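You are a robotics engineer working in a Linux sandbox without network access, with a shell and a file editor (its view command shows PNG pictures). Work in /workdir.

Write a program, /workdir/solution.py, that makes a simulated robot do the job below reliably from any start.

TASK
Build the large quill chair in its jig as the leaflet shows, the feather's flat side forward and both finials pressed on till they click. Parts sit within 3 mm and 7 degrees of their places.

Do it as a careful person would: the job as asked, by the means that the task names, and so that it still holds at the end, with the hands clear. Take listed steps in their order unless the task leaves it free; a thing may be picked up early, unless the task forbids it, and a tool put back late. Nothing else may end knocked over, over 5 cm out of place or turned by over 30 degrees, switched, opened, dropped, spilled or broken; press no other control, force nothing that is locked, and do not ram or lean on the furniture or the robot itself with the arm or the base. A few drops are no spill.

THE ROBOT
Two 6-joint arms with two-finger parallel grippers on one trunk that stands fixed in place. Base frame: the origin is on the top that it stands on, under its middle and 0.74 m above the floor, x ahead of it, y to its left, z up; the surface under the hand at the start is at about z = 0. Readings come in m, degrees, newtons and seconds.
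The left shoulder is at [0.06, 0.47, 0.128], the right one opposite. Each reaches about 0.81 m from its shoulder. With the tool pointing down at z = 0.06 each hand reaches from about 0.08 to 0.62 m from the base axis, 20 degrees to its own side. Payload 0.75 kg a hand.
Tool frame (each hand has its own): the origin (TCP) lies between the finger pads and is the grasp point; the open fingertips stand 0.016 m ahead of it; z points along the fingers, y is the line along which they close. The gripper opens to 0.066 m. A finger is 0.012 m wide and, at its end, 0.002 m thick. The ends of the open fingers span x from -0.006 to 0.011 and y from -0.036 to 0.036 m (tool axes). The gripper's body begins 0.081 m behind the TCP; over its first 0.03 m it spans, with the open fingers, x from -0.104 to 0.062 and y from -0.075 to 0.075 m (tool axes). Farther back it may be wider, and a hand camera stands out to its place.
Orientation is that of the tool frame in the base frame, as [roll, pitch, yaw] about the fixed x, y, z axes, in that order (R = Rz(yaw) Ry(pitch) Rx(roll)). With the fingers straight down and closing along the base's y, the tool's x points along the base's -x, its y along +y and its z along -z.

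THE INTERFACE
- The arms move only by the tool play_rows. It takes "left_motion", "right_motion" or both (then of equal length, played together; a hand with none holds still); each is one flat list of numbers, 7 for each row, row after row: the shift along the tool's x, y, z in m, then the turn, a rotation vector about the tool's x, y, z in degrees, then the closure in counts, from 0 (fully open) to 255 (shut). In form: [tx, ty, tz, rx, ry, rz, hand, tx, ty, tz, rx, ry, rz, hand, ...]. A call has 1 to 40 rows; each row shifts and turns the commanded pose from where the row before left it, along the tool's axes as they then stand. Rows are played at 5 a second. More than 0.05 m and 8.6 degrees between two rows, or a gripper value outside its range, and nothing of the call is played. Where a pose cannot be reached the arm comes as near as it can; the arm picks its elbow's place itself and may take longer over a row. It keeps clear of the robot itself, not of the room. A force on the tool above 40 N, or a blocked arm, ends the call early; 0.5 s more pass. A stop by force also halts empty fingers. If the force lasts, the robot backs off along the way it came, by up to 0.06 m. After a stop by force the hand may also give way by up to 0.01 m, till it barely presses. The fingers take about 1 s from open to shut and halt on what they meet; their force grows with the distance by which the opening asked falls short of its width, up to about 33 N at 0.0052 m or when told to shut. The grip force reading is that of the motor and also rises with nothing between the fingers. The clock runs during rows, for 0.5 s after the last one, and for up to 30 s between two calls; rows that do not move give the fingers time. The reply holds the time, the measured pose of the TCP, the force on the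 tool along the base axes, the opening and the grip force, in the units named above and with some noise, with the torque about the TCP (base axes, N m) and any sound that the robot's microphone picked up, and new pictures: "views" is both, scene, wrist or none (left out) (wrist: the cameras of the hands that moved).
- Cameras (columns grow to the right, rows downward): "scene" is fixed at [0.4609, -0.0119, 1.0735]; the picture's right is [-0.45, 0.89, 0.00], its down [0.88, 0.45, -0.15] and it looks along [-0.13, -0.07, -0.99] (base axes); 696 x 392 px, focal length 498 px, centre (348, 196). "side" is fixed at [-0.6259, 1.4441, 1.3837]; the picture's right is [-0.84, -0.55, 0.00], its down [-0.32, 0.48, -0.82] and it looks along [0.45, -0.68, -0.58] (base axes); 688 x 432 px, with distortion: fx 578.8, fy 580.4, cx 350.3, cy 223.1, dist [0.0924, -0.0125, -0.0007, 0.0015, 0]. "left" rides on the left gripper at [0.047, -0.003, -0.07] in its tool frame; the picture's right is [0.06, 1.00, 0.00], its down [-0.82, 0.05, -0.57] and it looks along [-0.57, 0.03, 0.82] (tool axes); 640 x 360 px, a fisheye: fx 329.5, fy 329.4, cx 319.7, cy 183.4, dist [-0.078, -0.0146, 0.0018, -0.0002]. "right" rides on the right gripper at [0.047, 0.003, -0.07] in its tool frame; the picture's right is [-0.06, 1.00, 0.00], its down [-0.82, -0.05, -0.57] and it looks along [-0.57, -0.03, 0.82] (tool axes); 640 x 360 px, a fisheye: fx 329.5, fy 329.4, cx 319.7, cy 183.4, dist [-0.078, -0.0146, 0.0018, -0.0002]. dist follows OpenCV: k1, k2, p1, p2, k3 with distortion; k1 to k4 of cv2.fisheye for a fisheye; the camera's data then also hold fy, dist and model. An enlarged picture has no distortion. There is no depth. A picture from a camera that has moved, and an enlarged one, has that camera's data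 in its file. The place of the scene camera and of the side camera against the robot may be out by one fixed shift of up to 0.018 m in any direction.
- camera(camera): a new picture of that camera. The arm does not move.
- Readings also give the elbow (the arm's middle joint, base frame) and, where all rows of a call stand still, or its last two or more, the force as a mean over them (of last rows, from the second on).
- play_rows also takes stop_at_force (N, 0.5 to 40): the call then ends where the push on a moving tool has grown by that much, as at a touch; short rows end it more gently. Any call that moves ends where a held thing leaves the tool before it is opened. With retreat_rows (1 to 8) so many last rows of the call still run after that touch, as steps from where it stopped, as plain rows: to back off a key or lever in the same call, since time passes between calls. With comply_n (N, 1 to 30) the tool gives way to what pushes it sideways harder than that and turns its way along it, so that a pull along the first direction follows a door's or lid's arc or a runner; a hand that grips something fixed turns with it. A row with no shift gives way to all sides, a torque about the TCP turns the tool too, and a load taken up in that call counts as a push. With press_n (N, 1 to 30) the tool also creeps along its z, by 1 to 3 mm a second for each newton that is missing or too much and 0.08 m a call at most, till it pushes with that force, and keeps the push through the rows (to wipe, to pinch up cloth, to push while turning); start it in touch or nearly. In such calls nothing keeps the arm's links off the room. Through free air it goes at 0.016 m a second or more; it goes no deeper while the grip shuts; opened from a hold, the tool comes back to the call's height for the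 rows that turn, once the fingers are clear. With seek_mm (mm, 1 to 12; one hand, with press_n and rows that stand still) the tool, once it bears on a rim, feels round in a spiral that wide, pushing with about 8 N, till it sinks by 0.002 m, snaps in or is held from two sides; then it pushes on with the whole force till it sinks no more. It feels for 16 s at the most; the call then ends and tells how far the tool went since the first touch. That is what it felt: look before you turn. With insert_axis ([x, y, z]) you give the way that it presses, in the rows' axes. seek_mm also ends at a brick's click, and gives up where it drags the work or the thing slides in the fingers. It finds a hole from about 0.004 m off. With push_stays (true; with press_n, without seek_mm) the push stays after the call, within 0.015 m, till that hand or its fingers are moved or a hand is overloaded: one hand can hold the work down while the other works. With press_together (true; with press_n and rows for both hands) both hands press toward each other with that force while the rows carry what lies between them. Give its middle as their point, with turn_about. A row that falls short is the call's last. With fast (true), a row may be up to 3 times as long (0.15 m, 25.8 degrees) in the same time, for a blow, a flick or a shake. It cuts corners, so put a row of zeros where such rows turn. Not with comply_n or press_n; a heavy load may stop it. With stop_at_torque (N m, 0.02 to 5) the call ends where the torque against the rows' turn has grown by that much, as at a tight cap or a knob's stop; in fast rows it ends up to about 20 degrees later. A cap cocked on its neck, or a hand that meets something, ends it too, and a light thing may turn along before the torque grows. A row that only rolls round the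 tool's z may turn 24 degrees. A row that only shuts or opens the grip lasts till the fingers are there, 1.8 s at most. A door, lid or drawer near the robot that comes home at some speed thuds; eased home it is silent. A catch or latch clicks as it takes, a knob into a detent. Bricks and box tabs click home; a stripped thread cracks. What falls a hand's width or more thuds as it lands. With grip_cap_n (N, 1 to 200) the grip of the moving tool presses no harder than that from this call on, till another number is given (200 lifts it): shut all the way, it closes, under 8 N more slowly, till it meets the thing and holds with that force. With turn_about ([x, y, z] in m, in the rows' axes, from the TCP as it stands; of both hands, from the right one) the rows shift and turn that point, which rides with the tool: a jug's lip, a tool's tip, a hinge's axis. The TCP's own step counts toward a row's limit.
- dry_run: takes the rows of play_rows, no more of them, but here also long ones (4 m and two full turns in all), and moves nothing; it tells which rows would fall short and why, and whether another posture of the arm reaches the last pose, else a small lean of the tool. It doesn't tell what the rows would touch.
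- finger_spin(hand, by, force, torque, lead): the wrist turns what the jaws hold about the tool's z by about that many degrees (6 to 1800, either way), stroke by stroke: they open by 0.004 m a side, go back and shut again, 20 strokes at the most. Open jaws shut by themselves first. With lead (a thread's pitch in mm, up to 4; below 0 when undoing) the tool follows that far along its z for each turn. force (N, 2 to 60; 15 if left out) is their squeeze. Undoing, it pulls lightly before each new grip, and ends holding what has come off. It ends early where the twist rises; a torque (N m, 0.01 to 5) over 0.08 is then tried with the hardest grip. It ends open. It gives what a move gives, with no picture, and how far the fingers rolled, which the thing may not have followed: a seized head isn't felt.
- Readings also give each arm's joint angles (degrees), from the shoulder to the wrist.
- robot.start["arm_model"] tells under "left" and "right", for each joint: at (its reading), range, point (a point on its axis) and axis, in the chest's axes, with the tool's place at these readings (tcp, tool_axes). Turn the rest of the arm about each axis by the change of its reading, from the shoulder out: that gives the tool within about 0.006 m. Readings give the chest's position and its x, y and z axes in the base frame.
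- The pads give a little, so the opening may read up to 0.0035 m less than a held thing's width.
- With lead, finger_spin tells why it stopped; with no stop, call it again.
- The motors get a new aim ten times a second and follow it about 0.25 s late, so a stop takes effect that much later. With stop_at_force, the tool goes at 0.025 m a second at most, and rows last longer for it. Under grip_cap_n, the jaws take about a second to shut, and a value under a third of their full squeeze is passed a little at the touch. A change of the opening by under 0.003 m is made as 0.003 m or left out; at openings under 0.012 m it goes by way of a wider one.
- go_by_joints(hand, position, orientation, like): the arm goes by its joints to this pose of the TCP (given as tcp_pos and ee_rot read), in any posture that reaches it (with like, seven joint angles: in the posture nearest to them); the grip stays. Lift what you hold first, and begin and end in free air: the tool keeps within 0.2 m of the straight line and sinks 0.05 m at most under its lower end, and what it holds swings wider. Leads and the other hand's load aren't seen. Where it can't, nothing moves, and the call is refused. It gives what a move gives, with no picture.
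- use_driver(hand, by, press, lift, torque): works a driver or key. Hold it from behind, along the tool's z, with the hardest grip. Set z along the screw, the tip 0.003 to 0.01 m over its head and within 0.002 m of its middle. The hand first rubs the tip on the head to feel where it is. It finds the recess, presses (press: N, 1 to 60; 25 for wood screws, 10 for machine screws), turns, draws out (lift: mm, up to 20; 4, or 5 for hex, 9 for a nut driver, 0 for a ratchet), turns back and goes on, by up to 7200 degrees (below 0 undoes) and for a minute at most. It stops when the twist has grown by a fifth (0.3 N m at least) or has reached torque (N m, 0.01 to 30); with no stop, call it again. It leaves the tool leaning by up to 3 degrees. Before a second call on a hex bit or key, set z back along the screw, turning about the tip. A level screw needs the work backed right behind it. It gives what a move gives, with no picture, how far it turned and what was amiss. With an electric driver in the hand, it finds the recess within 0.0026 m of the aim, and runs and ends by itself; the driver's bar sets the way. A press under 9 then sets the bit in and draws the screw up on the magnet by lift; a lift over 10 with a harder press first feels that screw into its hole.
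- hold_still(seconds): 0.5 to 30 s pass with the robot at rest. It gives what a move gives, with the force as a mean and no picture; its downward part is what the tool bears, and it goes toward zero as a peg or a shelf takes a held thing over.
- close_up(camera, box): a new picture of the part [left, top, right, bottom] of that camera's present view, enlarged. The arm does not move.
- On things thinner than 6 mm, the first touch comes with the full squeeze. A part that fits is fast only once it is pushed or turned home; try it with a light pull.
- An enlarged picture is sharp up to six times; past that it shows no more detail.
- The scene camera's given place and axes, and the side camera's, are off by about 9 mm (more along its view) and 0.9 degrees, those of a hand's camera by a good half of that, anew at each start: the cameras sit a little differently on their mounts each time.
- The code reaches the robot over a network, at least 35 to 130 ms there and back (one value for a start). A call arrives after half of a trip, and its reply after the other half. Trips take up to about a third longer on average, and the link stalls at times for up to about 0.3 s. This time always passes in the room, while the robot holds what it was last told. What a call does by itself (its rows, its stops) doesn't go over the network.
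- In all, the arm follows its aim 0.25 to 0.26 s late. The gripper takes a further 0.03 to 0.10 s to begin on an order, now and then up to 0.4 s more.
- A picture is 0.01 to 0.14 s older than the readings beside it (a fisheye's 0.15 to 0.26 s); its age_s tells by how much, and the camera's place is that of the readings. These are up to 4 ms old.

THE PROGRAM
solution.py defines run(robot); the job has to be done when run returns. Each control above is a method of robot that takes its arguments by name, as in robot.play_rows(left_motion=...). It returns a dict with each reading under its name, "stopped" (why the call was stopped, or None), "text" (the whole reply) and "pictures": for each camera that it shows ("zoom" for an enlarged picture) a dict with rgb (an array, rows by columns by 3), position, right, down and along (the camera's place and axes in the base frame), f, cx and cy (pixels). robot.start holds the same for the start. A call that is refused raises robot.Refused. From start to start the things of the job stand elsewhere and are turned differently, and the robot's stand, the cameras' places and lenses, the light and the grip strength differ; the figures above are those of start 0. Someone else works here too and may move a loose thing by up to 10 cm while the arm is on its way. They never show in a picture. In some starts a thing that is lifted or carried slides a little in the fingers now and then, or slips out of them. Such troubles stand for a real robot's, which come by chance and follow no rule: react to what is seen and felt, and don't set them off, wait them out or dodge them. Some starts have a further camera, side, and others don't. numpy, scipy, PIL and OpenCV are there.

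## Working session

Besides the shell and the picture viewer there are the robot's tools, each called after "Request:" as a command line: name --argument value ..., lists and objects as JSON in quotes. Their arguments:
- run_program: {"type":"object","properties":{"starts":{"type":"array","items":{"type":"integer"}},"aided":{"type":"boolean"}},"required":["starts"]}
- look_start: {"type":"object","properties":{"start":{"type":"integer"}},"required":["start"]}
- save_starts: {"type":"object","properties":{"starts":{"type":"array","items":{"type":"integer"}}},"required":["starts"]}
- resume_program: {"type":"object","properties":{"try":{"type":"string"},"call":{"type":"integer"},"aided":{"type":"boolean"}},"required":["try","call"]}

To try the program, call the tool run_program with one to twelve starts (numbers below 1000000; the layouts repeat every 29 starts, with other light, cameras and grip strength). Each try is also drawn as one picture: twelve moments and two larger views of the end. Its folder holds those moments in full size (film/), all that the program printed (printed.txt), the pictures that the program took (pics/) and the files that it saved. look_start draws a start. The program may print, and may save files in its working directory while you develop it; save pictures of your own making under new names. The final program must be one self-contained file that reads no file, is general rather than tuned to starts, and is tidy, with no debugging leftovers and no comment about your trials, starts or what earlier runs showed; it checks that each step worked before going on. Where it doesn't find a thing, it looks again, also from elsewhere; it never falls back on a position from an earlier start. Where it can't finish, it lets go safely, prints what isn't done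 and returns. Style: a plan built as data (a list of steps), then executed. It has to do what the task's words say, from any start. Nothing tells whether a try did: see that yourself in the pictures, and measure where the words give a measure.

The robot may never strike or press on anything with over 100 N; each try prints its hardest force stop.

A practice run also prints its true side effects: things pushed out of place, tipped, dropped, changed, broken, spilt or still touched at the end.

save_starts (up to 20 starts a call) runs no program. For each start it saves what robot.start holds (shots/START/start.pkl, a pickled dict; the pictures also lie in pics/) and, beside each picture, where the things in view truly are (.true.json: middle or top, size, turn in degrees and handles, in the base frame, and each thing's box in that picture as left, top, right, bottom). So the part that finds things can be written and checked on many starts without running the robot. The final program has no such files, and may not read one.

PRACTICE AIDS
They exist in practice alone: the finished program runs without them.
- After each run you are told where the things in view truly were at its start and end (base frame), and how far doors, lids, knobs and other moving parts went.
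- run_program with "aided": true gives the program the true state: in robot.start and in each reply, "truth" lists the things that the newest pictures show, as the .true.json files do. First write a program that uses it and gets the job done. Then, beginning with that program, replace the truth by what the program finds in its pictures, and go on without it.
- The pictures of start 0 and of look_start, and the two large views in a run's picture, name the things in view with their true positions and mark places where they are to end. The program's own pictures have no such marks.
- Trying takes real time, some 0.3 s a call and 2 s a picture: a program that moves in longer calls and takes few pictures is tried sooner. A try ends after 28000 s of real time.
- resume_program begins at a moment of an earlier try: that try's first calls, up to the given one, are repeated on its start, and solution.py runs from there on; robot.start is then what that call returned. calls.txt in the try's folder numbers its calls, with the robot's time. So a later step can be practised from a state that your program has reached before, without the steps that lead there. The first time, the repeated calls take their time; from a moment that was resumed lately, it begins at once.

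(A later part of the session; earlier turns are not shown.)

```bash
cd /workdir/dev; cat p3_see.py p4_parts.py
```

```text
# ---------------------------------------------------------------- seeing

class Body:
    """A thing with its believed pose: in the mat's frame, or in the camera's while it rides along."""

    def __init__(self, name, shape, place, cov=None, rides=False):
        self.name, self.shape, self.pose, self.cov, self.rides = name, shape, place, cov, rides
        self.seen = self.matched = 0

    def share(self):
        """The part of its edges that the latest fit found in the picture."""
        return self.matched / (self.seen + 2)


def sample(image, points):
    p = np.asarray(points, np.float32)
    rows = p.reshape(len(p), -1, 2)
    out = [cv2.remap(image, rows[i:i + 30000, :, 0], rows[i:i + 30000, :, 1], cv2.INTER_LINEAR,
                     borderMode=cv2.BORDER_REPLICATE) for i in range(0, len(rows), 30000)]
    return np.concatenate(out).reshape(p.shape[:-1] + image.shape[2:])


class View:
    """An undistorted picture, its gradients, and the believed pose of its camera."""

    def __init__(self, picture, place=np.eye(4), cov=spread(1, 1)):
        self.f, self.centre = picture["f"], np.array([picture["cx"], picture["cy"]]) - 0.5
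        self.rgb = np.asarray(picture["rgb"], np.float32)
        self.size = np.array(self.rgb.shape[1::-1])
        self.picture, self.given = picture, camera_of(picture)
        self.pose, self.cov, self.zoom = place, cov, max(1.0, self.f / 420) ** 0.55
        self.smooth = cv2.GaussianBlur(self.rgb, (0, 0), 1.0)
        r, g, b = cv2.split(self.smooth)
        mixed = cv2.merge([(r + g + b) / 3, 1.2 * (r - g), 0.5 * (g - b)])
        self.grey = np.ascontiguousarray(mixed[..., 0])
        self.gx, self.gy = (cv2.Sobel(mixed, cv2.CV_32F, i, 1 - i, scale=1 / 8) for i in (1, 0))
        self.noise = float(np.percentile(np.sqrt((self.gx ** 2 + self.gy ** 2).sum(2)), 35)) + 0.05
        self.blocked = np.zeros(self.rgb.shape[:2], np.uint8)
        self.maps = {}

    def project(self, points):
        return points[..., :2] / np.maximum(points[..., 2:], 1.0) * self.f + self.centre

    def inside(self, uv, border=4):
        return ((uv > border) & (uv < self.size - 1 - border)).all(-1)

    def covered(self, points):
        """The share of the points (camera's frame) that lie outside the picture or behind the fingers."""
        u, v = np.clip(self.project(points) + 1.5, 0, self.size + 1).astype(int).T
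        return float(np.pad(self.blocked, 1, constant_values=1)[v, u].mean())

    def silhouette(self, points):
        """A mask of the convex outline of points in the camera's frame."""
        mask, uv = np.zeros_like(self.blocked), np.clip(self.project(points[points[:, 2] > 10]), -2e4, 2e4)
        return cv2.fillConvexPoly(mask, cv2.convexHull(uv.astype(np.int32)), 1) if len(uv) > 2 else mask

    def relative(self, body):
        return body.pose if body.rides else inv(self.pose) @ body.pose

    def edges(self, body, others, spacing=6.0):
        """The body's visible edge points (own frame) with their directions and line widths."""
        to_cam = self.relative(body)
        p, t, ridge, start, ok = body.shape.outline(inv(to_cam)[:3, 3])
        c = apply(to_cam, p)
        uv = self.project(c)
        length = np.linalg.norm(self.project(apply(to_cam, p + t)) - uv, axis=1)
        run = np.floor(np.cumsum(np.minimum(length, spacing) / (spacing * (1 + ridge))))
        ok = ok & (c[:, 2] > 15) & self.inside(uv) & (np.diff(run, prepend=0) > 0)
        keep = np.flatnonzero(ok)
        keep = keep[self.blocked[uv[keep, 1].astype(int), uv[keep, 0].astype(int)] == 0]
        for other in others:
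            if len(keep):
                back = inv(self.relative(other))
                skin = -0.5 if body.name == "mat" and other is not body else Shape.SKIN
                keep = keep[~other.shape.hides(apply(back @ to_cam, start[keep]), back[:3, 3], skin)]
        return p[keep], t[keep], ridge[keep], keep

    def response(self, uv, normal, width, reach):
        """How much the picture looks like an edge (or a thin pale line) along each normal."""
        steps = np.arange(-reach - 1, reach + 2)
        along = np.c_[-normal[:, 1], normal[:, 0]]
        line = uv[:, None] + steps[:, None] * normal[:, None]
        out = np.zeros(line.shape[:2])
        k = width == 0
        if k.any():
            gx, gy = (sum(sample(g, line[k] + s * along[k, None]) for s in (-2, 0, 2)) / 3
                      for g in (self.gx, self.gy))
            nx, ny = normal[k, 0, None, None], normal[k, 1, None, None]
            out[k] = (np.linalg.norm(gx * nx + gy * ny, axis=2)
                      - 0.7 * np.linalg.norm(gy * nx - gx * ny, axis=2))
        k = ~k
        if k.any():
            side = (width[k, None] * normal[k])[:, None]
            a, mid, b = (sum(sample(self.grey, line[k] + o * side + s * along[k, None])
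                             for s in (-6, -3, 0, 3, 6)) / 5 for o in (-1, 0, 1))
            out[k] = 0.9 * (mid - (a + b) / 2 - 0.4 * np.abs(a - b))
        return np.maximum(out, 0)

    def match(self, body, marks, reach):
        """For each edge point: its normal, the nearest good edge in the picture, and its weight."""
        p, t, ridge = marks[:3]
        to_cam = self.relative(body)
        c = apply(to_cam, p)
        uv = self.project(c)
        along = unit(self.project(apply(to_cam, p + 0.2 * t)) - uv)
        normal = np.c_[along[:, 1], -along[:, 0]]
        width = np.where(ridge > 0, np.maximum(2.5, 1.3 * self.f / np.maximum(c[:, 2], 15)), 0)
        g = self.response(uv, normal, width, reach)
        mid = g[:, 1:-1]
        floor = 1.5 * self.noise + 0.006 * sample(self.grey, uv[:, None])
        strength = mid ** 2 / (mid ** 2 + (1.5 * floor) ** 2) * (mid > 0.7 * floor)
        steps = np.arange(-reach, reach + 1)
        score = strength * (mid / (mid.max(1, keepdims=True) + 1e-6)) ** 0.3
        score = score * ((mid >= g[:, :-2]) & (mid > g[:, 2:])) * np.exp(-(steps / (reach + 0.5)) ** 2)
        best, rows = score.argmax(1), np.arange(len(p))
        a, b, c = g[rows, best], g[rows, best + 1], g[rows, best + 2]
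        shift = steps[best] + np.clip(0.5 * (a - c) / np.minimum(a - 2 * b + c, -1e-6), -0.5, 0.5)
        return normal, uv + shift[:, None] * normal, strength[rows, best] * (score[rows, best] > 0)

    def slopes(self, body, p, normal, found):
        """Each point's distance from its edge, and how that changes with the camera and the body."""
        to_cam = self.relative(body)
        c = apply(to_cam, p)
        z = np.maximum(c[:, 2:], 15)
        g = np.c_[normal, -(normal * c[:, :2] / z).sum(1)] * self.f / z
        own = g @ to_cam[:3, :3]
        miss = ((found - self.project(c)) * normal).sum(1)
        return miss, -np.c_[g, np.cross(c, g)] * (not body.rides), np.c_[own, np.cross(p, own)]


def fit(views, bodies, used, free, reaches=(9, 6, 4, 2)):
    """Move the views' common camera and the free bodies, within their beliefs, till the used
    bodies' edges lie on those in the pictures."""
    items = [views[0]] + list(free)
    priors = [(item.pose.copy(), np.linalg.inv(item.cov)) for item in items]
    n = 6 * len(items)
    for reach in reaches:
        pairs = []
        for view in views if reach < 9 else views[:1]:
            view.pose = views[0].pose
            for body in used:
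                marks = view.edges(body, bodies)
                if len(marks[0]):
                    pairs.append((view, body, marks[0], *view.match(body, marks, int(reach * view.zoom))))
        for _ in range(4):
            h, g = np.zeros((n, n)), np.zeros(n)
            for k, (item, (start, info)) in enumerate(zip(items, priors)):
                span = slice(6 * k, 6 * k + 6)
                h[span, span] = info
                g[span] = -info @ to_twist(inv(start) @ item.pose)
            for body in used:
                body.seen = body.matched = 0
            for view, body, p, normal, found, strength in pairs:
                view.pose = views[0].pose
                miss, by_camera, by_body = view.slopes(body, p, normal, found)
                j = np.zeros((len(p), n))
                j[:, :6] = by_camera
                if body in free:
                    k = items.index(body)
                    j[:, 6 * k:6 * k + 6] = by_body
                off = miss / view.zoom
                w = strength / (1 + (off / (0.45 * reach)) ** 2) ** 2 / ((1.2 + 0.1 * reach) * view.zoom) ** 2
                h += j.T @ (j * w[:, None])
                g += j.T @ (w * miss)
                body.seen += len(p)
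                body.matched += float(np.sum(np.minimum(2 * strength, 1) / (1 + (off / 1.3) ** 4)))
            step = np.linalg.solve(h, g)
            for k, item in enumerate(items):
                item.pose = item.pose @ from_twist(step[6 * k:6 * k + 6])
    cov = np.linalg.inv(h)
    for k, item in enumerate(items):
        item.cov = cov[6 * k:6 * k + 6, 6 * k:6 * k + 6]
    for view in views:
        view.pose = views[0].pose


def edge_maps(view, blur):
    """Per edge direction, how much more of such an edge lies near each pixel than is usual around it."""
    if blur not in view.maps:
        floor = 2.5 * view.noise + 0.012 * view.grey
        disc = cv2.getStructuringElement(cv2.MORPH_ELLIPSE, (2 * blur + 1,) * 2)
        maps = []
        for a in np.arange(8) * np.pi / 8:
            c, s = np.float32(np.cos(a)), np.float32(np.sin(a))
            g = np.maximum(np.sqrt(((c * view.gx + s * view.gy) ** 2).sum(2))
                           - 1.2 * np.sqrt(((c * view.gy - s * view.gx) ** 2).sum(2)), 0)
            g = cv2.GaussianBlur(cv2.dilate(g / (g + 2 * floor), disc), (0, 0), 0.5 * blur + 0.3)
            maps.append(np.pad(g - 0.7 * cv2.blur(g, (10 * blur + 11,) * 2), 1))
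        view.maps[blur] = np.array(maps)
    return view.maps[blur]


def rate(view, p, t, places, blur, masked=True):
    """The mean edge evidence for the points p with directions t at each of many poses in the camera's frame."""
    maps, scores = edge_maps(view, blur), []
    for i in range(0, len(places), 2000):
        m = places[i:i + 2000].astype(np.float32)
        c = p.astype(np.float32) @ m[:, :3, :3].transpose(0, 2, 1) + m[:, None, :3, 3]
        d = t.astype(np.float32) @ m[:, :3, :3].transpose(0, 2, 1)
        z = np.maximum(c[..., 2], 1)
        x, y = c[..., 0] / z, c[..., 1] / z
        turn = np.arctan2(d[..., 0] - x * d[..., 2], y * d[..., 2] - d[..., 1])
        u, v = (np.clip(k * view.f + o + 1.5, 0, n + 1).astype(int) for k, o, n in zip((x, y), view.centre, view.size))
        value = maps[np.rint(turn * 8 / np.pi).astype(int) % 8, v, u]
        if masked:
            value = value * (np.pad(view.blocked, 1)[v, u] == 0)
        scores.append(value.mean(1))
    return np.concatenate(scores)


def grid(*axes):
    return np.stack(np.meshgrid(*axes, indexing="ij"), -1).reshape(-1, len(axes))


def from_twists(v):
    t = np.tile(np.eye(4), (len(v), 1, 1))
    t[:, :3, :3], t[:, :3, 3] = Rotation.from_rotvec(v[:, 3:]).as_matrix(), v[:, :3]
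    return t


def peaks(scores, where, apart, count):
    """The best few places that differ from each other by more than apart in some coordinate."""
    scores, best = scores.copy(), []
    while len(best) < count and scores.max() > -1:
        best.append(int(scores.argmax()))
        scores[(np.abs(where - where[best[-1]]) <= apart).all(1)] = -9
    return best


def swivel(view, bodies, used, angle):
    """Camera poses, turned by up to the angle, from which the used bodies fit the picture best."""
    p, t = [], []
    for body in used:
        a, b, ridge, _ = view.edges(body, bodies, 8)
        to_cam = view.relative(body)
        p.append(apply(to_cam, a[ridge == 0]))
        t.append(b[ridge == 0] @ to_cam[:3, :3].T)
    p, t = np.vstack(p), np.vstack(t)
    if len(p) < 20:
        return []
    thin = slice(None, None, len(p) // 300 + 1)
    step = max(angle / 11, 3 / view.f)
    side = np.arange(-angle, angle + 1e-6, step)
    turns = grid(side, side, side[::2])
    moves = from_twists(np.c_[0 * turns, turns])
    scores = rate(view, p[thin], t[thin], moves, int(np.clip(step * view.f * 0.7, 2, 8)))
    return [view.pose @ inv(moves[k]) for k in peaks(scores, turns, 3.1 * step, 3)]


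def finger_section(back):
    """The corners of one finger's cross-section, so far behind its tip, for a shut gripper."""
    return [(x, y, 16 - back) for x in (-1.4 - 0.363 * back, 8.8 + 0.195 * back)
            for y in (0.1 * back, 1.5 + 0.457 * back)]


def both_fingers(points, width):
    return [(np.array(points, float) + (0, width / 2, 0)) * (1, side, 1) for side in (1, -1)]


def block_fingers(view, eye, width):
    """Mark the part of the picture that the fingers cover."""
    view.blocked[:] = 0
    for piece in (finger_section(0) + finger_section(64), grid((-26, 28), (7, 34), (-42, -62))):
        for corners in both_fingers(piece, width):
            uv = np.clip(view.project(apply(inv(eye), corners)), -2e4, 2e4)
            cv2.fillConvexPoly(view.blocked, cv2.convexHull(uv.astype(np.int32)), 1)
    view.blocked = cv2.dilate(view.blocked, np.ones((2 * int(2 + view.f / 200) + 1,) * 2))


def sight_fingers(views, mount, width):
    """The camera's true pose in the tool's frame, from the dark outlines of the open fingers."""
    tip, root, shape = finger_section(0), finger_section(40), Shape(1.0)
    for a, b, c, d, e in both_fingers([root[0], tip[0], tip[2], tip[3], root[3]], width):
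        shape.line(a, b), shape.line(b, c), shape.line(d, e)
    steps = np.arange(-14, 14.1, 1.0)
    places = inv(mount) @ from_twists(grid(steps, steps, steps, [0], [0], [0]))
    p, t = shape.samples[::5, :3], shape.samples[::5, 3:6]
    a, b = (views[0].project(x @ places[:, :3, :3].transpose(0, 2, 1) + places[:, None, :3, 3]) for x in (p, p + t))
    normal = unit(b - a)[..., ::-1] * (4, -4) * np.sign(p[:, 1:2])
    light = np.mean([np.log(view.grey + 8) for view in views], 0)
    contrast = np.clip(sample(light, a + normal) - sample(light, a - normal), -0.8, 0.8).mean(1)
    fingers = Body("fingers", shape, places[np.abs(contrast).argmax()], spread(3, 0.6), rides=True)
    for view in views:
        fit([view], [], [fingers], [fingers], (6, 4, 2))
    return inv(fingers.pose), fingers.share()


# ---------------------------------------------------------------- the kit
# The mat's frame: origin under its middle on the table, x away from the robot, y to the left.
# A part's frame: origin in its underside, z up and x to the chair's back as it is built in.

MAT = 10.0
LEG_HOLES = [(27, -32), (-27, -32), (27, 32), (-27, 32)]
POST_HOLES = [(42, 36), (42, -36)]


def board_shape():
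    s = Shape(2.0)
    s.box((-160, -400, -20), (160, 400, MAT), edges=False)
    corners = [(x * 159.7, y * 399.7, MAT + 0.25) for x, y in ((1, 1), (1, -1), (-1, -1), (-1, 1))]
    for a, b in zip(corners, np.roll(corners, 1, 0)):
        s.line(a, b)
    for x in np.arange(-150, 151, 50) - 0.4:
        s.line((x, -395, MAT + 0.25), (x, 395, MAT + 0.25), ridge=1)
    for y in np.arange(-350, 351, 50) - 0.4:
        s.line((-155, y, MAT + 0.25), (155, y, MAT + 0.25), ridge=1)
    s.box((81, 136, MAT + 0.25), (109, 320, 28))
    s.box((91, -288, MAT + 0.25), (119, -136, 22))
    for front, back, sides in ((-66, 46, (259, 331)), (-60, 40, (143, 187)), (-48, 38, (-190, -150))):
        for y in sides:
            s.box((front, y - 3.95, MAT + 0.25), (back, y + 3.95, 18))
    return s


def room_shape():
    """The table, the walls, the shelf, the leaning leaflet and the cloths beside the mat."""
    s = Shape()
    s.box((-900, -1200, -99), (900, 1200, 0), edges=False)
    s.box((330, -1200, 0), (900, 1200, 900), edges=False)
    s.box((120, -1200, 560), (900, 1200, 900), edges=False)
    for z in range(0, 290, 20):
        s.box((182 + 0.48 * z, -220, z), (330, 305, z + 20), edges=False)
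    s.box((-150, 470, 0), (40, 640, 65), edges=False)
    s.box((-60, -580, 0), (160, -490, 30), edges=False)
    return s


def part_shape(kind):
    s = Shape(0.5)
    if kind == "jig":
        s.box((-55, -60, 0.25), (55, 60, 26))
        for x, y in LEG_HOLES:
            s.hole(x, y, 26, 5.92, 4.74)
    elif kind == "leg":
        s.drum(1, 32.5, 4.48, rims=(0,))
        s.drum(32.5, 35, 7), s.drum(35, 78, 4.48), s.drum(78, 86, 3, rims=(0,)), s.circle((0, 0, 87), 2)
    elif kind == "post":
        s.drum(1, 9, 3, rims=(0,)), s.drum(9, 12, 6.32), s.drum(14, 25.5, 4.48, rims=(0,))
        s.rod((0, 0, 11), (0, 0, 14), 4.8, edges=False)
        s.drum(25.5, 28, 7), s.drum(28, 113, 4.48), s.drum(113, 132, 3, rims=(0,)), s.circle((0, 0, 133), 2)
    elif kind == "stretcher":
        for x, y in LEG_HOLES:
            s.drum(0, 9, 8.87, at=(x, y)), s.hole(x, y, 9, 6.3, 4.84)
        for k in (1, -1):
            s.rod((27 * k, -24, 4.5), (27 * k, 24, 4.5), 4), s.rod((-19, 32 * k, 4.5), (19, 32 * k, 4.5), 4)
    elif kind == "seat":
        s.frame((-41, -48, 0), (51, 48, 10)), s.frame((-22, -22, 0), (22, 22, 10))
        for lo, hi in (((-41, -48), (-22, 48)), ((22, -48), (51, 48)), ((-41, -48), (51, -22)), ((-41, 22), (51, 48))):
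            s.box((*lo, 0), (*hi, 10), edges=False)
        for x, y in LEG_HOLES + POST_HOLES:
            s.hole(x, y, 10, 4.2, 3.25)
    elif kind == "pad":
        s.box((-21.2, -21.2, 0), (21.2, 21.2, 7))
        s.box((-26, -22.5, 9.5), (26, 22.5, 14.5), edges=False)
        s.box((-22.5, -26, 9.5), (22.5, 26, 14.5), edges=False)
        s.box((-22.5, -22.5, 6), (22.5, 22.5, 18), edges=False)
        corners = 22.5 * np.array([(1, 1), (1, -1), (-1, -1), (-1, 1)])
        for a, b in zip(corners, np.roll(corners, 1, 0)):
            s.rod((*a, 9.5), (*b, 9.5), 3.5), s.rod((*a, 14.5), (*b, 14.5), 3.5), s.rod((*a, 9.5), (*a, 14.5), 3.5)
    elif kind == "rail":
        s.box((-8, -46, 0), (8, 46, 9))
        s.hole(0, 0, 9, 4.4, 3.25), s.hole(0, 36, 9, 5.95, 4.8), s.hole(0, -36, 9, 5.95, 4.8)
    elif kind == "crest":
        s.box((-6.5, -46, 0), (6.5, 46, 12))
        s.box((-5, -26, 11), (5, 26, 15), edges=False), s.box((-5, -17, 11), (5, 17, 20), edges=False)
        s.hole(0, 36, 12, 4.1, 3.25), s.hole(0, -36, 12, 4.1, 3.25)
    elif kind == "feather":
        s.drum(1, 9, 3, rims=(0,)), s.drum(9, 23, 4.95, rims=(0,))
        s.box((-0.6, -11, 40), (0.6, 15, 78), edges=False)
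    elif kind == "finial":
        s.drum(0, 8, 6.44), s.circle((0, 0, 0), 4.1)
        s.balls.append((np.array([0, 0, 12.8]), 7.43))
    return s


# Per kind: how often it looks the same in one turn about z; its colour against the mat's (log of red to
# green, of green to blue and of brightness) with the leeway; and where it may be gripped (point,
# direction of the gripped stretch in degrees, width, leans of the tool in degrees, drawback).
IVORY, MAPLE = ((0.28, 0.13, 0.2), (0.12, 0.12, 0.8)), ((0.29, 0.19, 0.35), (0.1, 0.1, 0.6))
WALNUT, BRASS = ((0.51, 0.2, -0.6), (0.1, 0.12, 0.6)), ((0.42, 0.85, -0.6), (0.2, 0.3, 0.9))
RED = (1.05, -0.1, -0.45), (0.35, 0.25, 0.8)
FLAT, STEEP = range(-40, 51, 10), range(20, 71, 5)
KINDS = {
    "jig": (2, WALNUT, []),
    "leg": (24, IVORY, [((0, 0, z), 0, 9, STEEP, 0) for z in (49, 56, 63)]),
    "post": (24, IVORY, [((0, 0, z), 0, 9, STEEP, 0) for z in (42, 49, 56)]),
    "stretcher": (2, IVORY, [((0, y, 4.5), 0, 8, FLAT, 0) for y in (32, -32)]
                  + [((x, 0, 4.5), 90, 8, FLAT, 0) for x in (27, -27)]),
    "seat": (1, MAPLE, [((x, 0, 6), a, w, FLAT, 0) for x, w in ((-31.5, 19), (36.5, 29)) for a in (90, -90)]
             + [((0, y, 6), a, 26, FLAT, 0) for y in (35, -35) for a in (0, 180)]),
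    "pad": (4, RED, [((0, 0, 13), 0, 52, FLAT, 0)]),
    "rail": (2, MAPLE, [((0, y, 5), 90, 16, FLAT, (y / 10) ** 2) for y in (0, 14, -14, 34, -34)]),
    "crest": (2, WALNUT, [((0, y, 7), 90, 13, FLAT, (y / 10) ** 2) for y in (0, 14, -14, 34, -34)]),
    "feather": (1, BRASS, [((0, 0, 20), a, 10, STEEP[2:], 0) for a in range(-30, 31, 10)]),
    "finial": (24, BRASS, [((0, 0, 12.6), 0, 15, range(30, 91, 10), 0), ((0, 0, 12.6), 0, 15, range(-90, -40, 10), 4)]),
}
RODS = "leg", "post", "feather"
# How the round parts lie when loose: their tilt in degrees and the height of their origin.
LYING = {"finial": (85, 6.5), "leg": (89, 6), "post": (91, 7), "feather": (90, 5)}


class Part(Body):
    """A part of the kit; its pose is None while it is not known."""

    def __init__(self, kind, place=None, cov=None):
        super().__init__(kind, part_shape(kind), place, cov)
        self.turns, self.colour, self.handles = KINDS[kind]
        self.built, self.strayed, self.anchor = False, False, None
        points = np.vstack([self.shape.outline(500 * eye)[0] for eye in (X, Y, Z)]
                           + [grid(*np.linspace(lo, hi, 5).T) for lo, hi in self.shape.boxes])
        self.hull = points[np.unique(np.rint(points / 5), axis=0, return_index=True)[1]]
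        lo, hi = points.min(0), points.max(0)
        self.middle = (lo + hi) / 2
        self.radius = np.linalg.norm(self.hull - self.middle, axis=1).max()
        inner = self.middle + grid(*[np.arange(-(n // 3), n // 3 + 1) * 1.5 for n in hi - lo])
        inner = inner[self.shape.gap(inner) < -3.1]
        if kind in ("stretcher", "feather"):
            inner = inner[np.abs(inner[:, :2]).min(1) < 16] if kind == "stretcher" else inner[inner[:, 2] < 23]
        self.cores = inner[np.random.default_rng(0).permutation(len(inner))[:24]]
        tilt, height = LYING.get(kind, (0, 0))
        self.rest = pose((0, 0, height) - rot(Y, tilt * DEG) @ self.middle * (1, 1, 0), rot(Y, tilt * DEG))

    def centre(self):
        return apply(self.pose, self.middle)

    def twins(self, place):
        """The poses that cannot be told from this one."""
        return [place @ flat(0, 0, 0, 2 * np.pi * k / self.turns) for k in range(self.turns)]
```

```bash
cd /workdir/dev; cat p5_bench.py
```

```text
# ---------------------------------------------------------------- the bench: what is where

# Where each hand's camera looks at first: x, y on its own side, distance, turn and lean.
SURVEY = [(0, 130, 300, 20, 0), (-40, 320, 280, 0, -20), (130, 320, 280, -15, -20), (90, 60, 280, 20, -15),
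          (-20, 130, 190, -30, 25), (0, 180, 200, 60, 5)]


def find_mat(pictures):
    """The mat's pose in the robot's base frame, roughly, from the green area in the pictures."""
    cell = 5.0
    ground = grid(np.arange(0, 800, cell), np.arange(-750, 750, cell), [MAT])
    votes = np.zeros(len(ground), np.float32)
    for picture in pictures:
        view = View(picture)
        uv = view.project(apply(inv(view.given), ground))
        r, g, b = sample(view.smooth, uv[:, None])[:, 0].T + 4
        bright = view.inside(uv) & (r + g + b > np.median(view.grey))
        votes += bright * ((g > 1.06 * r) * (g < 1.75 * r) * 1.0 - 0.6 * (r > 1.15 * g) * (g > 1.2 * b))
    best = (-np.inf,)
    for yaw in np.arange(-20, 21, 1.0) * DEG:
        x, y, _ = np.abs(grid(*[np.arange(-90, 91) * cell] * 2, [0]) @ rot(Z, yaw)).T
        sheet = ((x < 160) & (y < 400)).reshape(181, 181).astype(np.float32)
        score = cv2.filter2D(votes.reshape(160, 300), -1, sheet, borderType=cv2.BORDER_CONSTANT).ravel()
        score[np.abs(ground[:, 1]) > 300] = -np.inf
        best = max(best, (score.max(), yaw, score.argmax()))
    return flat(*ground[best[2], :2], 0, best[1])


def pointing(point, heading=0.0, lean=0.0):
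    """A tool pose whose fingers lean from straight down toward a heading, the camera below them."""
    return pose(point, rot(Z, heading) @ rot(Y, -lean) @ np.diag([-1.0, 1, -1]))


@functools.lru_cache(None)
def hand_balls(width):
    """Balls (centres and radii, in the tool's frame) that cover the hand with a margin."""
    balls = []
    for back in (0, 3, 6, 10, 14, 19, 24, 30, 36, 43, 50, 57, 64):
        a, b, c, d = np.array(finger_section(back))
        ring = np.vstack([np.linspace(a, c, 3 + back // 12), np.linspace(b, d, 3 + back // 12)])
        balls += [np.c_[side, np.full(len(ring), 0.8 + 0.06 * back)] for side in both_fingers(ring, width)]
    for xs, ys, zs, radius in (((-28, -14, 0, 14, 28), np.linspace(-68, 68, 11), (-88, -104), 13),
                               ((-97, -80, -63, -46), (-21, -7, 7, 21), (-88, -104), 13),
                               ((-85, -55), (0,), (-125,), 30), ((48,), (-8, 8), (-72, -90), 19),
                               ((0,), (0,), (-140, -170, -200), 45)):
        points = grid(xs, ys, zs)
        balls.append(np.c_[points, np.full(len(points), radius)])
    for side in both_fingers(grid((-18, 1, 20), (14, 28), (-55, -70)), width):
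        balls.append(np.c_[side, np.full(len(side), 11)])
    return np.vstack(balls)


class Bench:
    """The arms, the believed poses of all things, and looking and travelling among them."""

    SLACK = spread((0.1, 0.1, 0.03), 0.2)

    def __init__(self, robot):
        self.robot = robot
        self.arms = [Arm(robot, "left"), Arm(robot, "right")]
        self.mat = Body("mat", board_shape(), np.eye(4))
        self.room = Body("room", room_shape(), np.eye(4))
        self.jig = Part("jig", flat(-35, 0, MAT), spread((1.5, 1.5, 0.05), (0.05, 0.05, 1)))
        racked = ([("leg", 95, y, MAT) for y in (300, 252, 204, 156)]
                  + [("post", 105, -156, 13), ("post", 105, -268, 13), ("feather", 105, -212, 13)])
        self.parts = [Part(kind, flat(*at), spread(0.3, 0.5)) for kind, *at in racked]
        self.album = []
        self.parts += [Part(kind) for kind in ("stretcher", "seat", "pad", "rail", "crest", "finial", "finial")]

    def standing(self):
        """The parts whose places are known and which no hand holds."""
        return [p for p in [self.jig] + self.parts if p.pose is not None and not p.rides]

    # ------------------------------------------------------------ moving among things

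    def clearance(self, arm, tool, width, load=None, ignore=()):
        """The least distance from the hand, and from a load's points in its frame, to anything else."""
        balls = hand_balls(2 * round(width / 2))
        if load is not None:
            balls = np.vstack([balls, np.c_[load, np.ones(len(load))]])
        points, radii = apply(tool, balls[:, :3]), balls[:, 3]
        least = self.room.shape.gap(points[::2] if points[:, 2].min() > 60 else points)
        least = (least - (radii[::2] if points[:, 2].min() > 60 else radii)).min()
        low = points[:, 2] - radii < 60
        if low.any():
            least = min(least, (self.mat.shape.gap(points[low]) - radii[low]).min())
        for part in self.standing():
            near = np.linalg.norm(points - part.centre(), axis=1) - radii < part.radius + min(least, 30)
            if near.any() and part not in ignore:
                least = min(least, (part.shape.gap(apply(inv(part.pose), points[near])) - radii[near]).min())
        return least

    def travel(self, arm, goal):
        """Go to the goal's joint angles by a way that keeps clear of everything."""
        load = apply(arm.eye @ arm.held.pose, arm.held.hull) if arm.held else None

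        def room_at(q):
            tool = arm.tool(q)
            return tool[:3, 3], self.clearance(arm, tool, arm.width, load)

        def clear(a, b):
            count = 2 + int(np.abs(b - a) @ (550, 550, 450, 200, 220, 80) / 14)
            for q in np.linspace(a, b, count)[np.argsort(np.abs(np.linspace(-1, 1, count)))]:
                at, room = room_at(q)
                if room < min([16] + [r - 1.5 + 0.2 * max(0, norm(at - p) - 35) for p, r in ends]):
                    return False
            return True

        def raised(q):
            tool = arm.tool(q)
            ways = [arm.reach(pose((0, 0, up)) @ tool) for up in (50, 110, 190)]
            ways += [arm.reach(tool @ pose((0, 0, -70)))]
            ways += [q - np.array([0, up, 0, 0, -up, 0]) * DEG for up in (12, 25, 40)]
            return [q] + [w for w in ways if arm.allows(w) and clear(q, w)]

        if not arm.allows(goal):
            raise Trouble(f"the {arm.hand} arm does not reach")
        ends = [room_at(arm.q), room_at(goal)]
        if clear(arm.q, goal):
            return arm.follow([goal])
        pairs = list(itertools.product(raised(arm.q), raised(goal)))
        pairs.sort(key=lambda p: norm(p[0] - arm.q) + norm(p[1] - p[0]) + norm(goal - p[1]))
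        for middle in (None, np.array([(arm.q[0] + goal[0]) / 2, -0.45, 1.7, 0, 1.3, (arm.q[5] + goal[5]) / 2])):
            for a, b in pairs:
                way = [a, b] if middle is None else [a, middle, b]
                if all(clear(u, v) for u, v in zip(way, way[1:])):
                    return arm.follow(way + [goal])
        raise Trouble(f"no clear way for the {arm.hand} arm")

    def rest_pose(self, arm):
        return arm.solve(pointing(arm.shoulder * (1, 0.95, 0) + (210, 0, 270), -0.1 * arm.side))

    def make_way(self, arm):
        """Send the other arm back to its own side."""
        for other in self.arms:
            if other is not arm and np.abs(other.q - self.rest_pose(other)).max() > 0.1:
                self.travel(other, self.rest_pose(other))

    def gaze(self, arm, point, distance, turn=0.0, lean=0.0):
        """Bring the camera to look at a point from a distance, near the given turn and lean; False if it can't."""
        out = apply(arm.stand, arm.shoulder)
        heading = np.arctan2(point[1] - out[1], point[0] - out[0]) + turn * DEG
        changes = sorted(grid((0, 25, -25, 50, -50, 90, -90), (0, 10, -10, 20, 30, 45), (0, 40, 90)),
                         key=lambda c: np.abs(c) @ (0.5, 1, 0.7))
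        for more_turn, more_lean, back in changes:
            tool = pointing((0, 0, 0), heading + more_turn * DEG, (lean + more_lean) * DEG)
            camera = tool @ arm.eye
            tool[:3, 3] = point - camera[:3, 3] - (distance + back) * camera[:3, :3] @ unit((0, -0.22, 1))
            q = arm.reach(tool)
            if arm.allows(q) and strain(q) < 3 and self.clearance(arm, tool, 66) > 12:
                self.make_way(arm)
                self.travel(arm, q)
                if arm.closure:
                    arm.grip(66)
                return True
        return False

    # ------------------------------------------------------------ looking

    def shoot(self, arm, spots=()):
        """A wide picture and enlarged ones of spots (point, radius)."""
        pictures = [arm.picture()]
        for point, radius in spots:
            c = apply(inv(arm.camera()), point)
            if c[2] > 20:
                pictures.append(arm.picture(c, int(np.clip(700 * radius / norm(c), 100, 260))))
        views = [View(picture) for picture in pictures]
        for view in views:
            block_fingers(view, arm.eye, arm.width)
        return views

    def look(self, arm, spots=(), doubted=(), touching=False):
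        """Take pictures and learn from them where the hand is."""
        for _ in range(2):
            views = self.shoot(arm, spots)
            if self.register(arm, views, doubted, touching):
                break
        return views

    def in_sight(self, view, arm):
        things = []
        for part in self.standing():
            c = apply(inv(view.pose), part.centre())
            if c[2] > -part.radius and np.abs(c[:2]).max() < 0.8 * c[2] + 1.3 * part.radius:
                things.append(part)
        return [self.mat] + things + ([arm.held] if arm.held else [])

    def register(self, arm, views, doubted=(), touching=False):
        """Fit the camera and all things in sight but the doubted ones; learn the arm's errors from it."""
        view = views[0]
        q = arm.solve(view.given @ inv(arm.mount))
        view.pose, j = arm.predict(q, True)
        view.cov = 2 * (j @ arm.error_cov @ j.T + arm.MISFIT) + touching * spread(2, 0.5)
        bodies = self.in_sight(view, arm)
        used = [b for b in bodies if b not in doubted and not b.rides]
        lost = len(arm.sights) < 5
        if lost:
            view.pose = self.lock_on(view, bodies, used, 0.1 if arm.sights else 0.3)
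        guess, info = view.pose, np.linalg.inv(view.cov)
        before = [(part, part.pose, part.cov) for part in used[1:]]
        for part in used[1:]:
            part.cov = part.cov + self.SLACK
        fit(views, bodies, used, used[1:], (14, 9, 6, 4, 3, 2) if touching else (9, 6, 4, 3, 2))
        for part, place, cov in before:
            if part.seen < 15 or part.share() < 0.45:
                part.pose, part.cov = place, cov
        seen, matched = (sum(getattr(b, k) for b in used) for k in ("seen", "matched"))
        if matched > (0.62 if lost else 0.4) * seen + 20:
            if not touching:
                arm.learn(q, view.pose, np.linalg.inv(view.cov) - info, info @ to_twist(inv(guess) @ view.pose))
                arm.last_sight = (q, to_twist(inv(arm.predict(q)) @ view.pose))
            return True
        for view in views:
            view.pose = arm.camera(q)
        return False

    def lock_on(self, view, bodies, used, angle):
        """The camera's pose while the arm's errors are still little known."""
        cov, best = view.cov, (0, view.pose)
        for shift in ((0, 0, 0), (0, 0, 0), (25, 0, 0), (-25, 0, 0), (0, 25, 0), (0, -25, 0)):
            view.pose = best[1] @ pose(shift)
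            for place in [view.pose] + swivel(view, bodies, used, angle):
                view.pose, view.cov = place, spread(25, 4)
                fit([view], bodies, used, [], (14, 11, 8, 5, 3))
                share = sum(b.matched for b in used) / (sum(b.seen for b in used) + 50)
                best = max(best, (share, view.pose), key=lambda b: b[0])
            if best[0] > 0.72:
                break
            angle = 0.12
        view.cov = cov
        return best[1]

    def measure(self, arm, views, part, starts, cov, wide=False):
        """Fit a part from each of several starting poses, the camera fixed; keep the best fit."""
        view, results = views[0], []
        place, certainty = view.pose, view.cov
        bodies = [b for b in self.in_sight(view, arm) if b is not part] + [part]
        for k, start in enumerate(starts):
            part.pose, part.cov, view.cov = start, cov, spread(0.01, 0.002)
            fit(views, bodies, [part], [part], (9, 6, 4, 3, 2) if k or wide else (6, 4, 3, 2))
            results.append((part.matched - 0.35 * part.seen + 3 * (k == 0), part.pose, part.cov, part.seen, part.matched))
            view.pose = place
        view.cov = certainty
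        _, part.pose, part.cov, part.seen, part.matched = max(results, key=lambda r: r[0])
        return part.share()

    def likely(self, arm, view, part, moves, apart):
        """The part's pose, and those few of the moved poses that suit the picture best."""
        bodies = [b for b in self.in_sight(view, arm) if b is not part] + [part]
        p, t, _, _ = view.edges(part, bodies, 5)
        if len(p) < 8:
            return [part.pose]
        places = moves @ part.pose
        thin = slice(None, None, len(p) // 150 + 1)
        scores = rate(view, p[thin], t[thin], places if part.rides else inv(view.pose) @ places, 2)
        where = (places @ np.c_[part.hull[[0, len(part.hull) // 2, -1]], np.ones(3)].T).reshape(len(places), -1)
        return [part.pose] + [places[k] for k in peaks(scores, where, apart, 3)]

    # ------------------------------------------------------------ finding loose parts

    def likeness(self, arm, view, part):
        """How much each pixel has the part's colour; the mat serves as the measure for the light."""
        r, g, b = cv2.split(np.log(cv2.blur(view.smooth, (3, 3)) + 4))
        tones = cv2.merge([r - g, g - b, (r + g + b) / 3])
        c = apply(inv(view.pose), grid(np.arange(-150, 151, 6.0), np.arange(-390, 391, 6.0), [MAT]))
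        u, v = view.project(c[view.inside(view.project(c)) & (c[:, 2] > 20)]).astype(int).T
        mat = tones[v, u][view.blocked[v, u] == 0]
        if len(mat) > 500 or len(mat) > 50 and arm.white is None:
            arm.white = np.median(mat[mat[:, 0] <= np.percentile(mat[:, 0], 50)], 0)
        tone, leeway = part.colour
        like = np.exp(-0.5 * (((tones - arm.white - tone) / leeway) ** 2).sum(2)).astype(np.float32)
        taken = view.blocked.copy()
        solids = [grid(*box.T) for box in self.mat.shape.boxes[1:3]]
        solids += [apply(p.pose, p.hull) for p in self.in_sight(view, arm)[1:] if p is not part and not p.rides]
        for points in solids:
            taken |= view.silhouette(apply(inv(view.pose), points))
        return np.where(taken, np.minimum(like, 0.2), like).astype(np.float32)

    def ground(self, part):
        """Points on which a loose part may lie."""
        ground = grid(np.arange(-300, 270, 3.0), np.arange(-560, 560, 3.0), [0])
        ground[(np.abs(ground[:, :2]) < (160, 400)).all(1), 2] = MAT
        ground = ground[self.room.shape.gap(ground + (0, 0, 14)) > -4]
        if part.name in ("stretcher", "seat", "rail", "crest"):
            battens = Shape()
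            battens.boxes = self.mat.shape.boxes[3:]
            ground[battens.gap(ground) < 36, 2] = 16
        for other in self.standing():
            if other is not part:
                near = np.flatnonzero(np.linalg.norm(ground - other.centre(), axis=1) < other.radius + 30)
                taken = other.shape.gap(apply(inv(other.pose), ground[near] + (0, 0, 7))) < 6
                ground = np.delete(ground, near[taken], 0)
        return ground

    def spot(self, arm, views, part, ground):
        """Search the pictures of one look for a loose part; returns how well the best place fits, and that place."""
        view = views[0]
        like, to_cam, found = self.likeness(arm, view, part), inv(view.pose), []
        padded = np.pad(like, 1, constant_values=0.2)

        def colour(points):
            u, v = np.moveaxis(np.clip(view.project(apply(to_cam, points)) + 1.5, 0, view.size + 1).astype(int), -1, 0)
            return padded[v, u].mean(-1)

        c = apply(to_cam, ground)
        ground = ground[view.inside(view.project(c), 5) & (c[:, 2] < 480) & (c[:, 2] > 30)]
        period = 2 * np.pi / (part.turns if part.turns < 24 else 1)
        for yaw in np.linspace(0, period, int(period * max(part.radius, 14) / 5), endpoint=False):
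            lying = flat(0, 0, 0, yaw) @ part.rest
            cores, spots = apply(lying, part.cores), ground
            for count, least in ((4, 0.2), (24, 0.35)):
                spots = spots[colour(spots[:, None] + cores[:count]) > least]
            if not len(spots):
                continue
            places = np.tile(lying, (len(spots), 1, 1))
            places[:, :3, 3] += spots
            for count, keep in ((24, 100), (140, 5)):
                eye = inv(to_cam @ places[0])[:3, 3]
                p, t, _, start, ok = part.shape.outline(eye)
                thin = np.flatnonzero(ok)[::len(p) // (2 * count) + 1]
                thin = thin[~part.shape.hides(start[thin], eye)]
                scores = rate(view, p[thin], t[thin], to_cam @ places, 3)
                scores += 0.15 * colour(part.cores @ places[:, :3, :3].transpose(0, 2, 1) + places[:, None, :3, 3])
                order = np.argsort(-scores)[:keep]
                places, scores = places[order], scores[order]
            found += zip(scores, places)
        if not found:
            return 0, None

        def judge(place):
            share = self.measure(arm, views, part, [place], self.lying_doubt(part), wide=True)
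            points = apply(to_cam @ part.pose, part.hull)
            inner, size = view.silhouette(points), max(1, int(1.5 * view.f / max(points[:, 2].mean(), 30)))
            ring = cv2.dilate(inner, np.ones((6 * size + 1,) * 2)) > cv2.dilate(inner, np.ones((2 * size + 1,) * 2))
            contrast = colour(apply(part.pose, part.cores)) - 0.8 * like[ring].sum() / (ring.sum() + 1)
            return share * (1 - view.covered(points)) * min(1.0, 2 * max(contrast, 0)) ** 0.5, part.pose

        scores, places = np.array([f[0] for f in found]), np.array([f[1] for f in found])
        where, known = places[:, :3, :3] @ part.middle + places[:, :3, 3], (part.pose, part.cov)
        best = max((judge(places[k]) for k in peaks(scores, where, 8, 3)), key=lambda b: b[0])
        if best[0] > 0.2:
            middle, count = pose(apply(best[1], part.middle)), {"seat": 4, "finial": 8}.get(part.name, 1)
            turned = [middle @ flat(0, 0, 0, 2 * np.pi * k / count) @ inv(middle) for k in range(count)]
            best = max([best] + [judge(judge(turn @ best[1])[1]) for turn in turned], key=lambda b: b[0])
        part.pose, part.cov = known
        return best

    def lying_doubt(self, part):
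        if part.name in ("stretcher", "seat", "rail", "crest", "pad"):
            return spread((4, 4, 4), (4, 4, 6))
        return spread((1.0, 4, 4), (12, 2, 0.1))

    def survey(self):
        """Find the mat, learn each arm's errors and look over the kit."""
        for arm in self.arms:
            arm.jump(self.rest_pose(arm))
        overviews = [self.robot.camera(camera="scene")["pictures"]["scene"]]
        for arm in self.arms:
            pictures = []
            for y, turn in ((300, 0.6), (230, -0.5)):
                arm.follow([arm.solve(pointing((270, y * arm.side, 290), turn * arm.side, -0.2))])
                pictures.append(arm.picture())
            overviews += pictures
            arm.eye, share = sight_fingers([View(p) for p in pictures], arm.mount, arm.width)
            if share < 0.4:
                raise Trouble(f"the {arm.hand} camera does not make out the fingers")
        stand = inv(find_mat(overviews))
        for arm in self.arms:
            arm.stand = stand
        for arm in self.arms:
            self.scan(arm, 0)
            if len(arm.sights) < 4:
                raise Trouble(f"the {arm.hand} camera does not make out the mat")

    def scan(self, arm, shift):
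        """Look over the arm's side of the bench and put the pictures in the album."""
        failed = []
        for x, y, distance, turn, lean in SURVEY:
            point = np.array([x - 60 * shift, (y + 70 * shift) * arm.side, MAT])
            if self.gaze(arm, point, distance, (turn + 35 * shift) * arm.side, lean):
                view, = self.shoot(arm)
                if self.register(arm, [view]):
                    self.album.append((arm, view.picture, view.pose))
                else:
                    failed.append(view)
        self.album += [(arm, view.picture, view.pose) for view in failed if self.register(arm, [view])]


def strain(q):
    """How awkward a posture is."""
    waist, _, elbow, roll, pitch, spin = q / DEG
    return ((roll / 70) ** 2 + (spin / 130) ** 2 + (max(0, 72 - elbow) / 22) ** 2 + (max(0, elbow - 140) / 25) ** 2
            + (max(0, 32 - pitch) / 14) ** 2 + (max(0, pitch - 105) / 14) ** 2)
```

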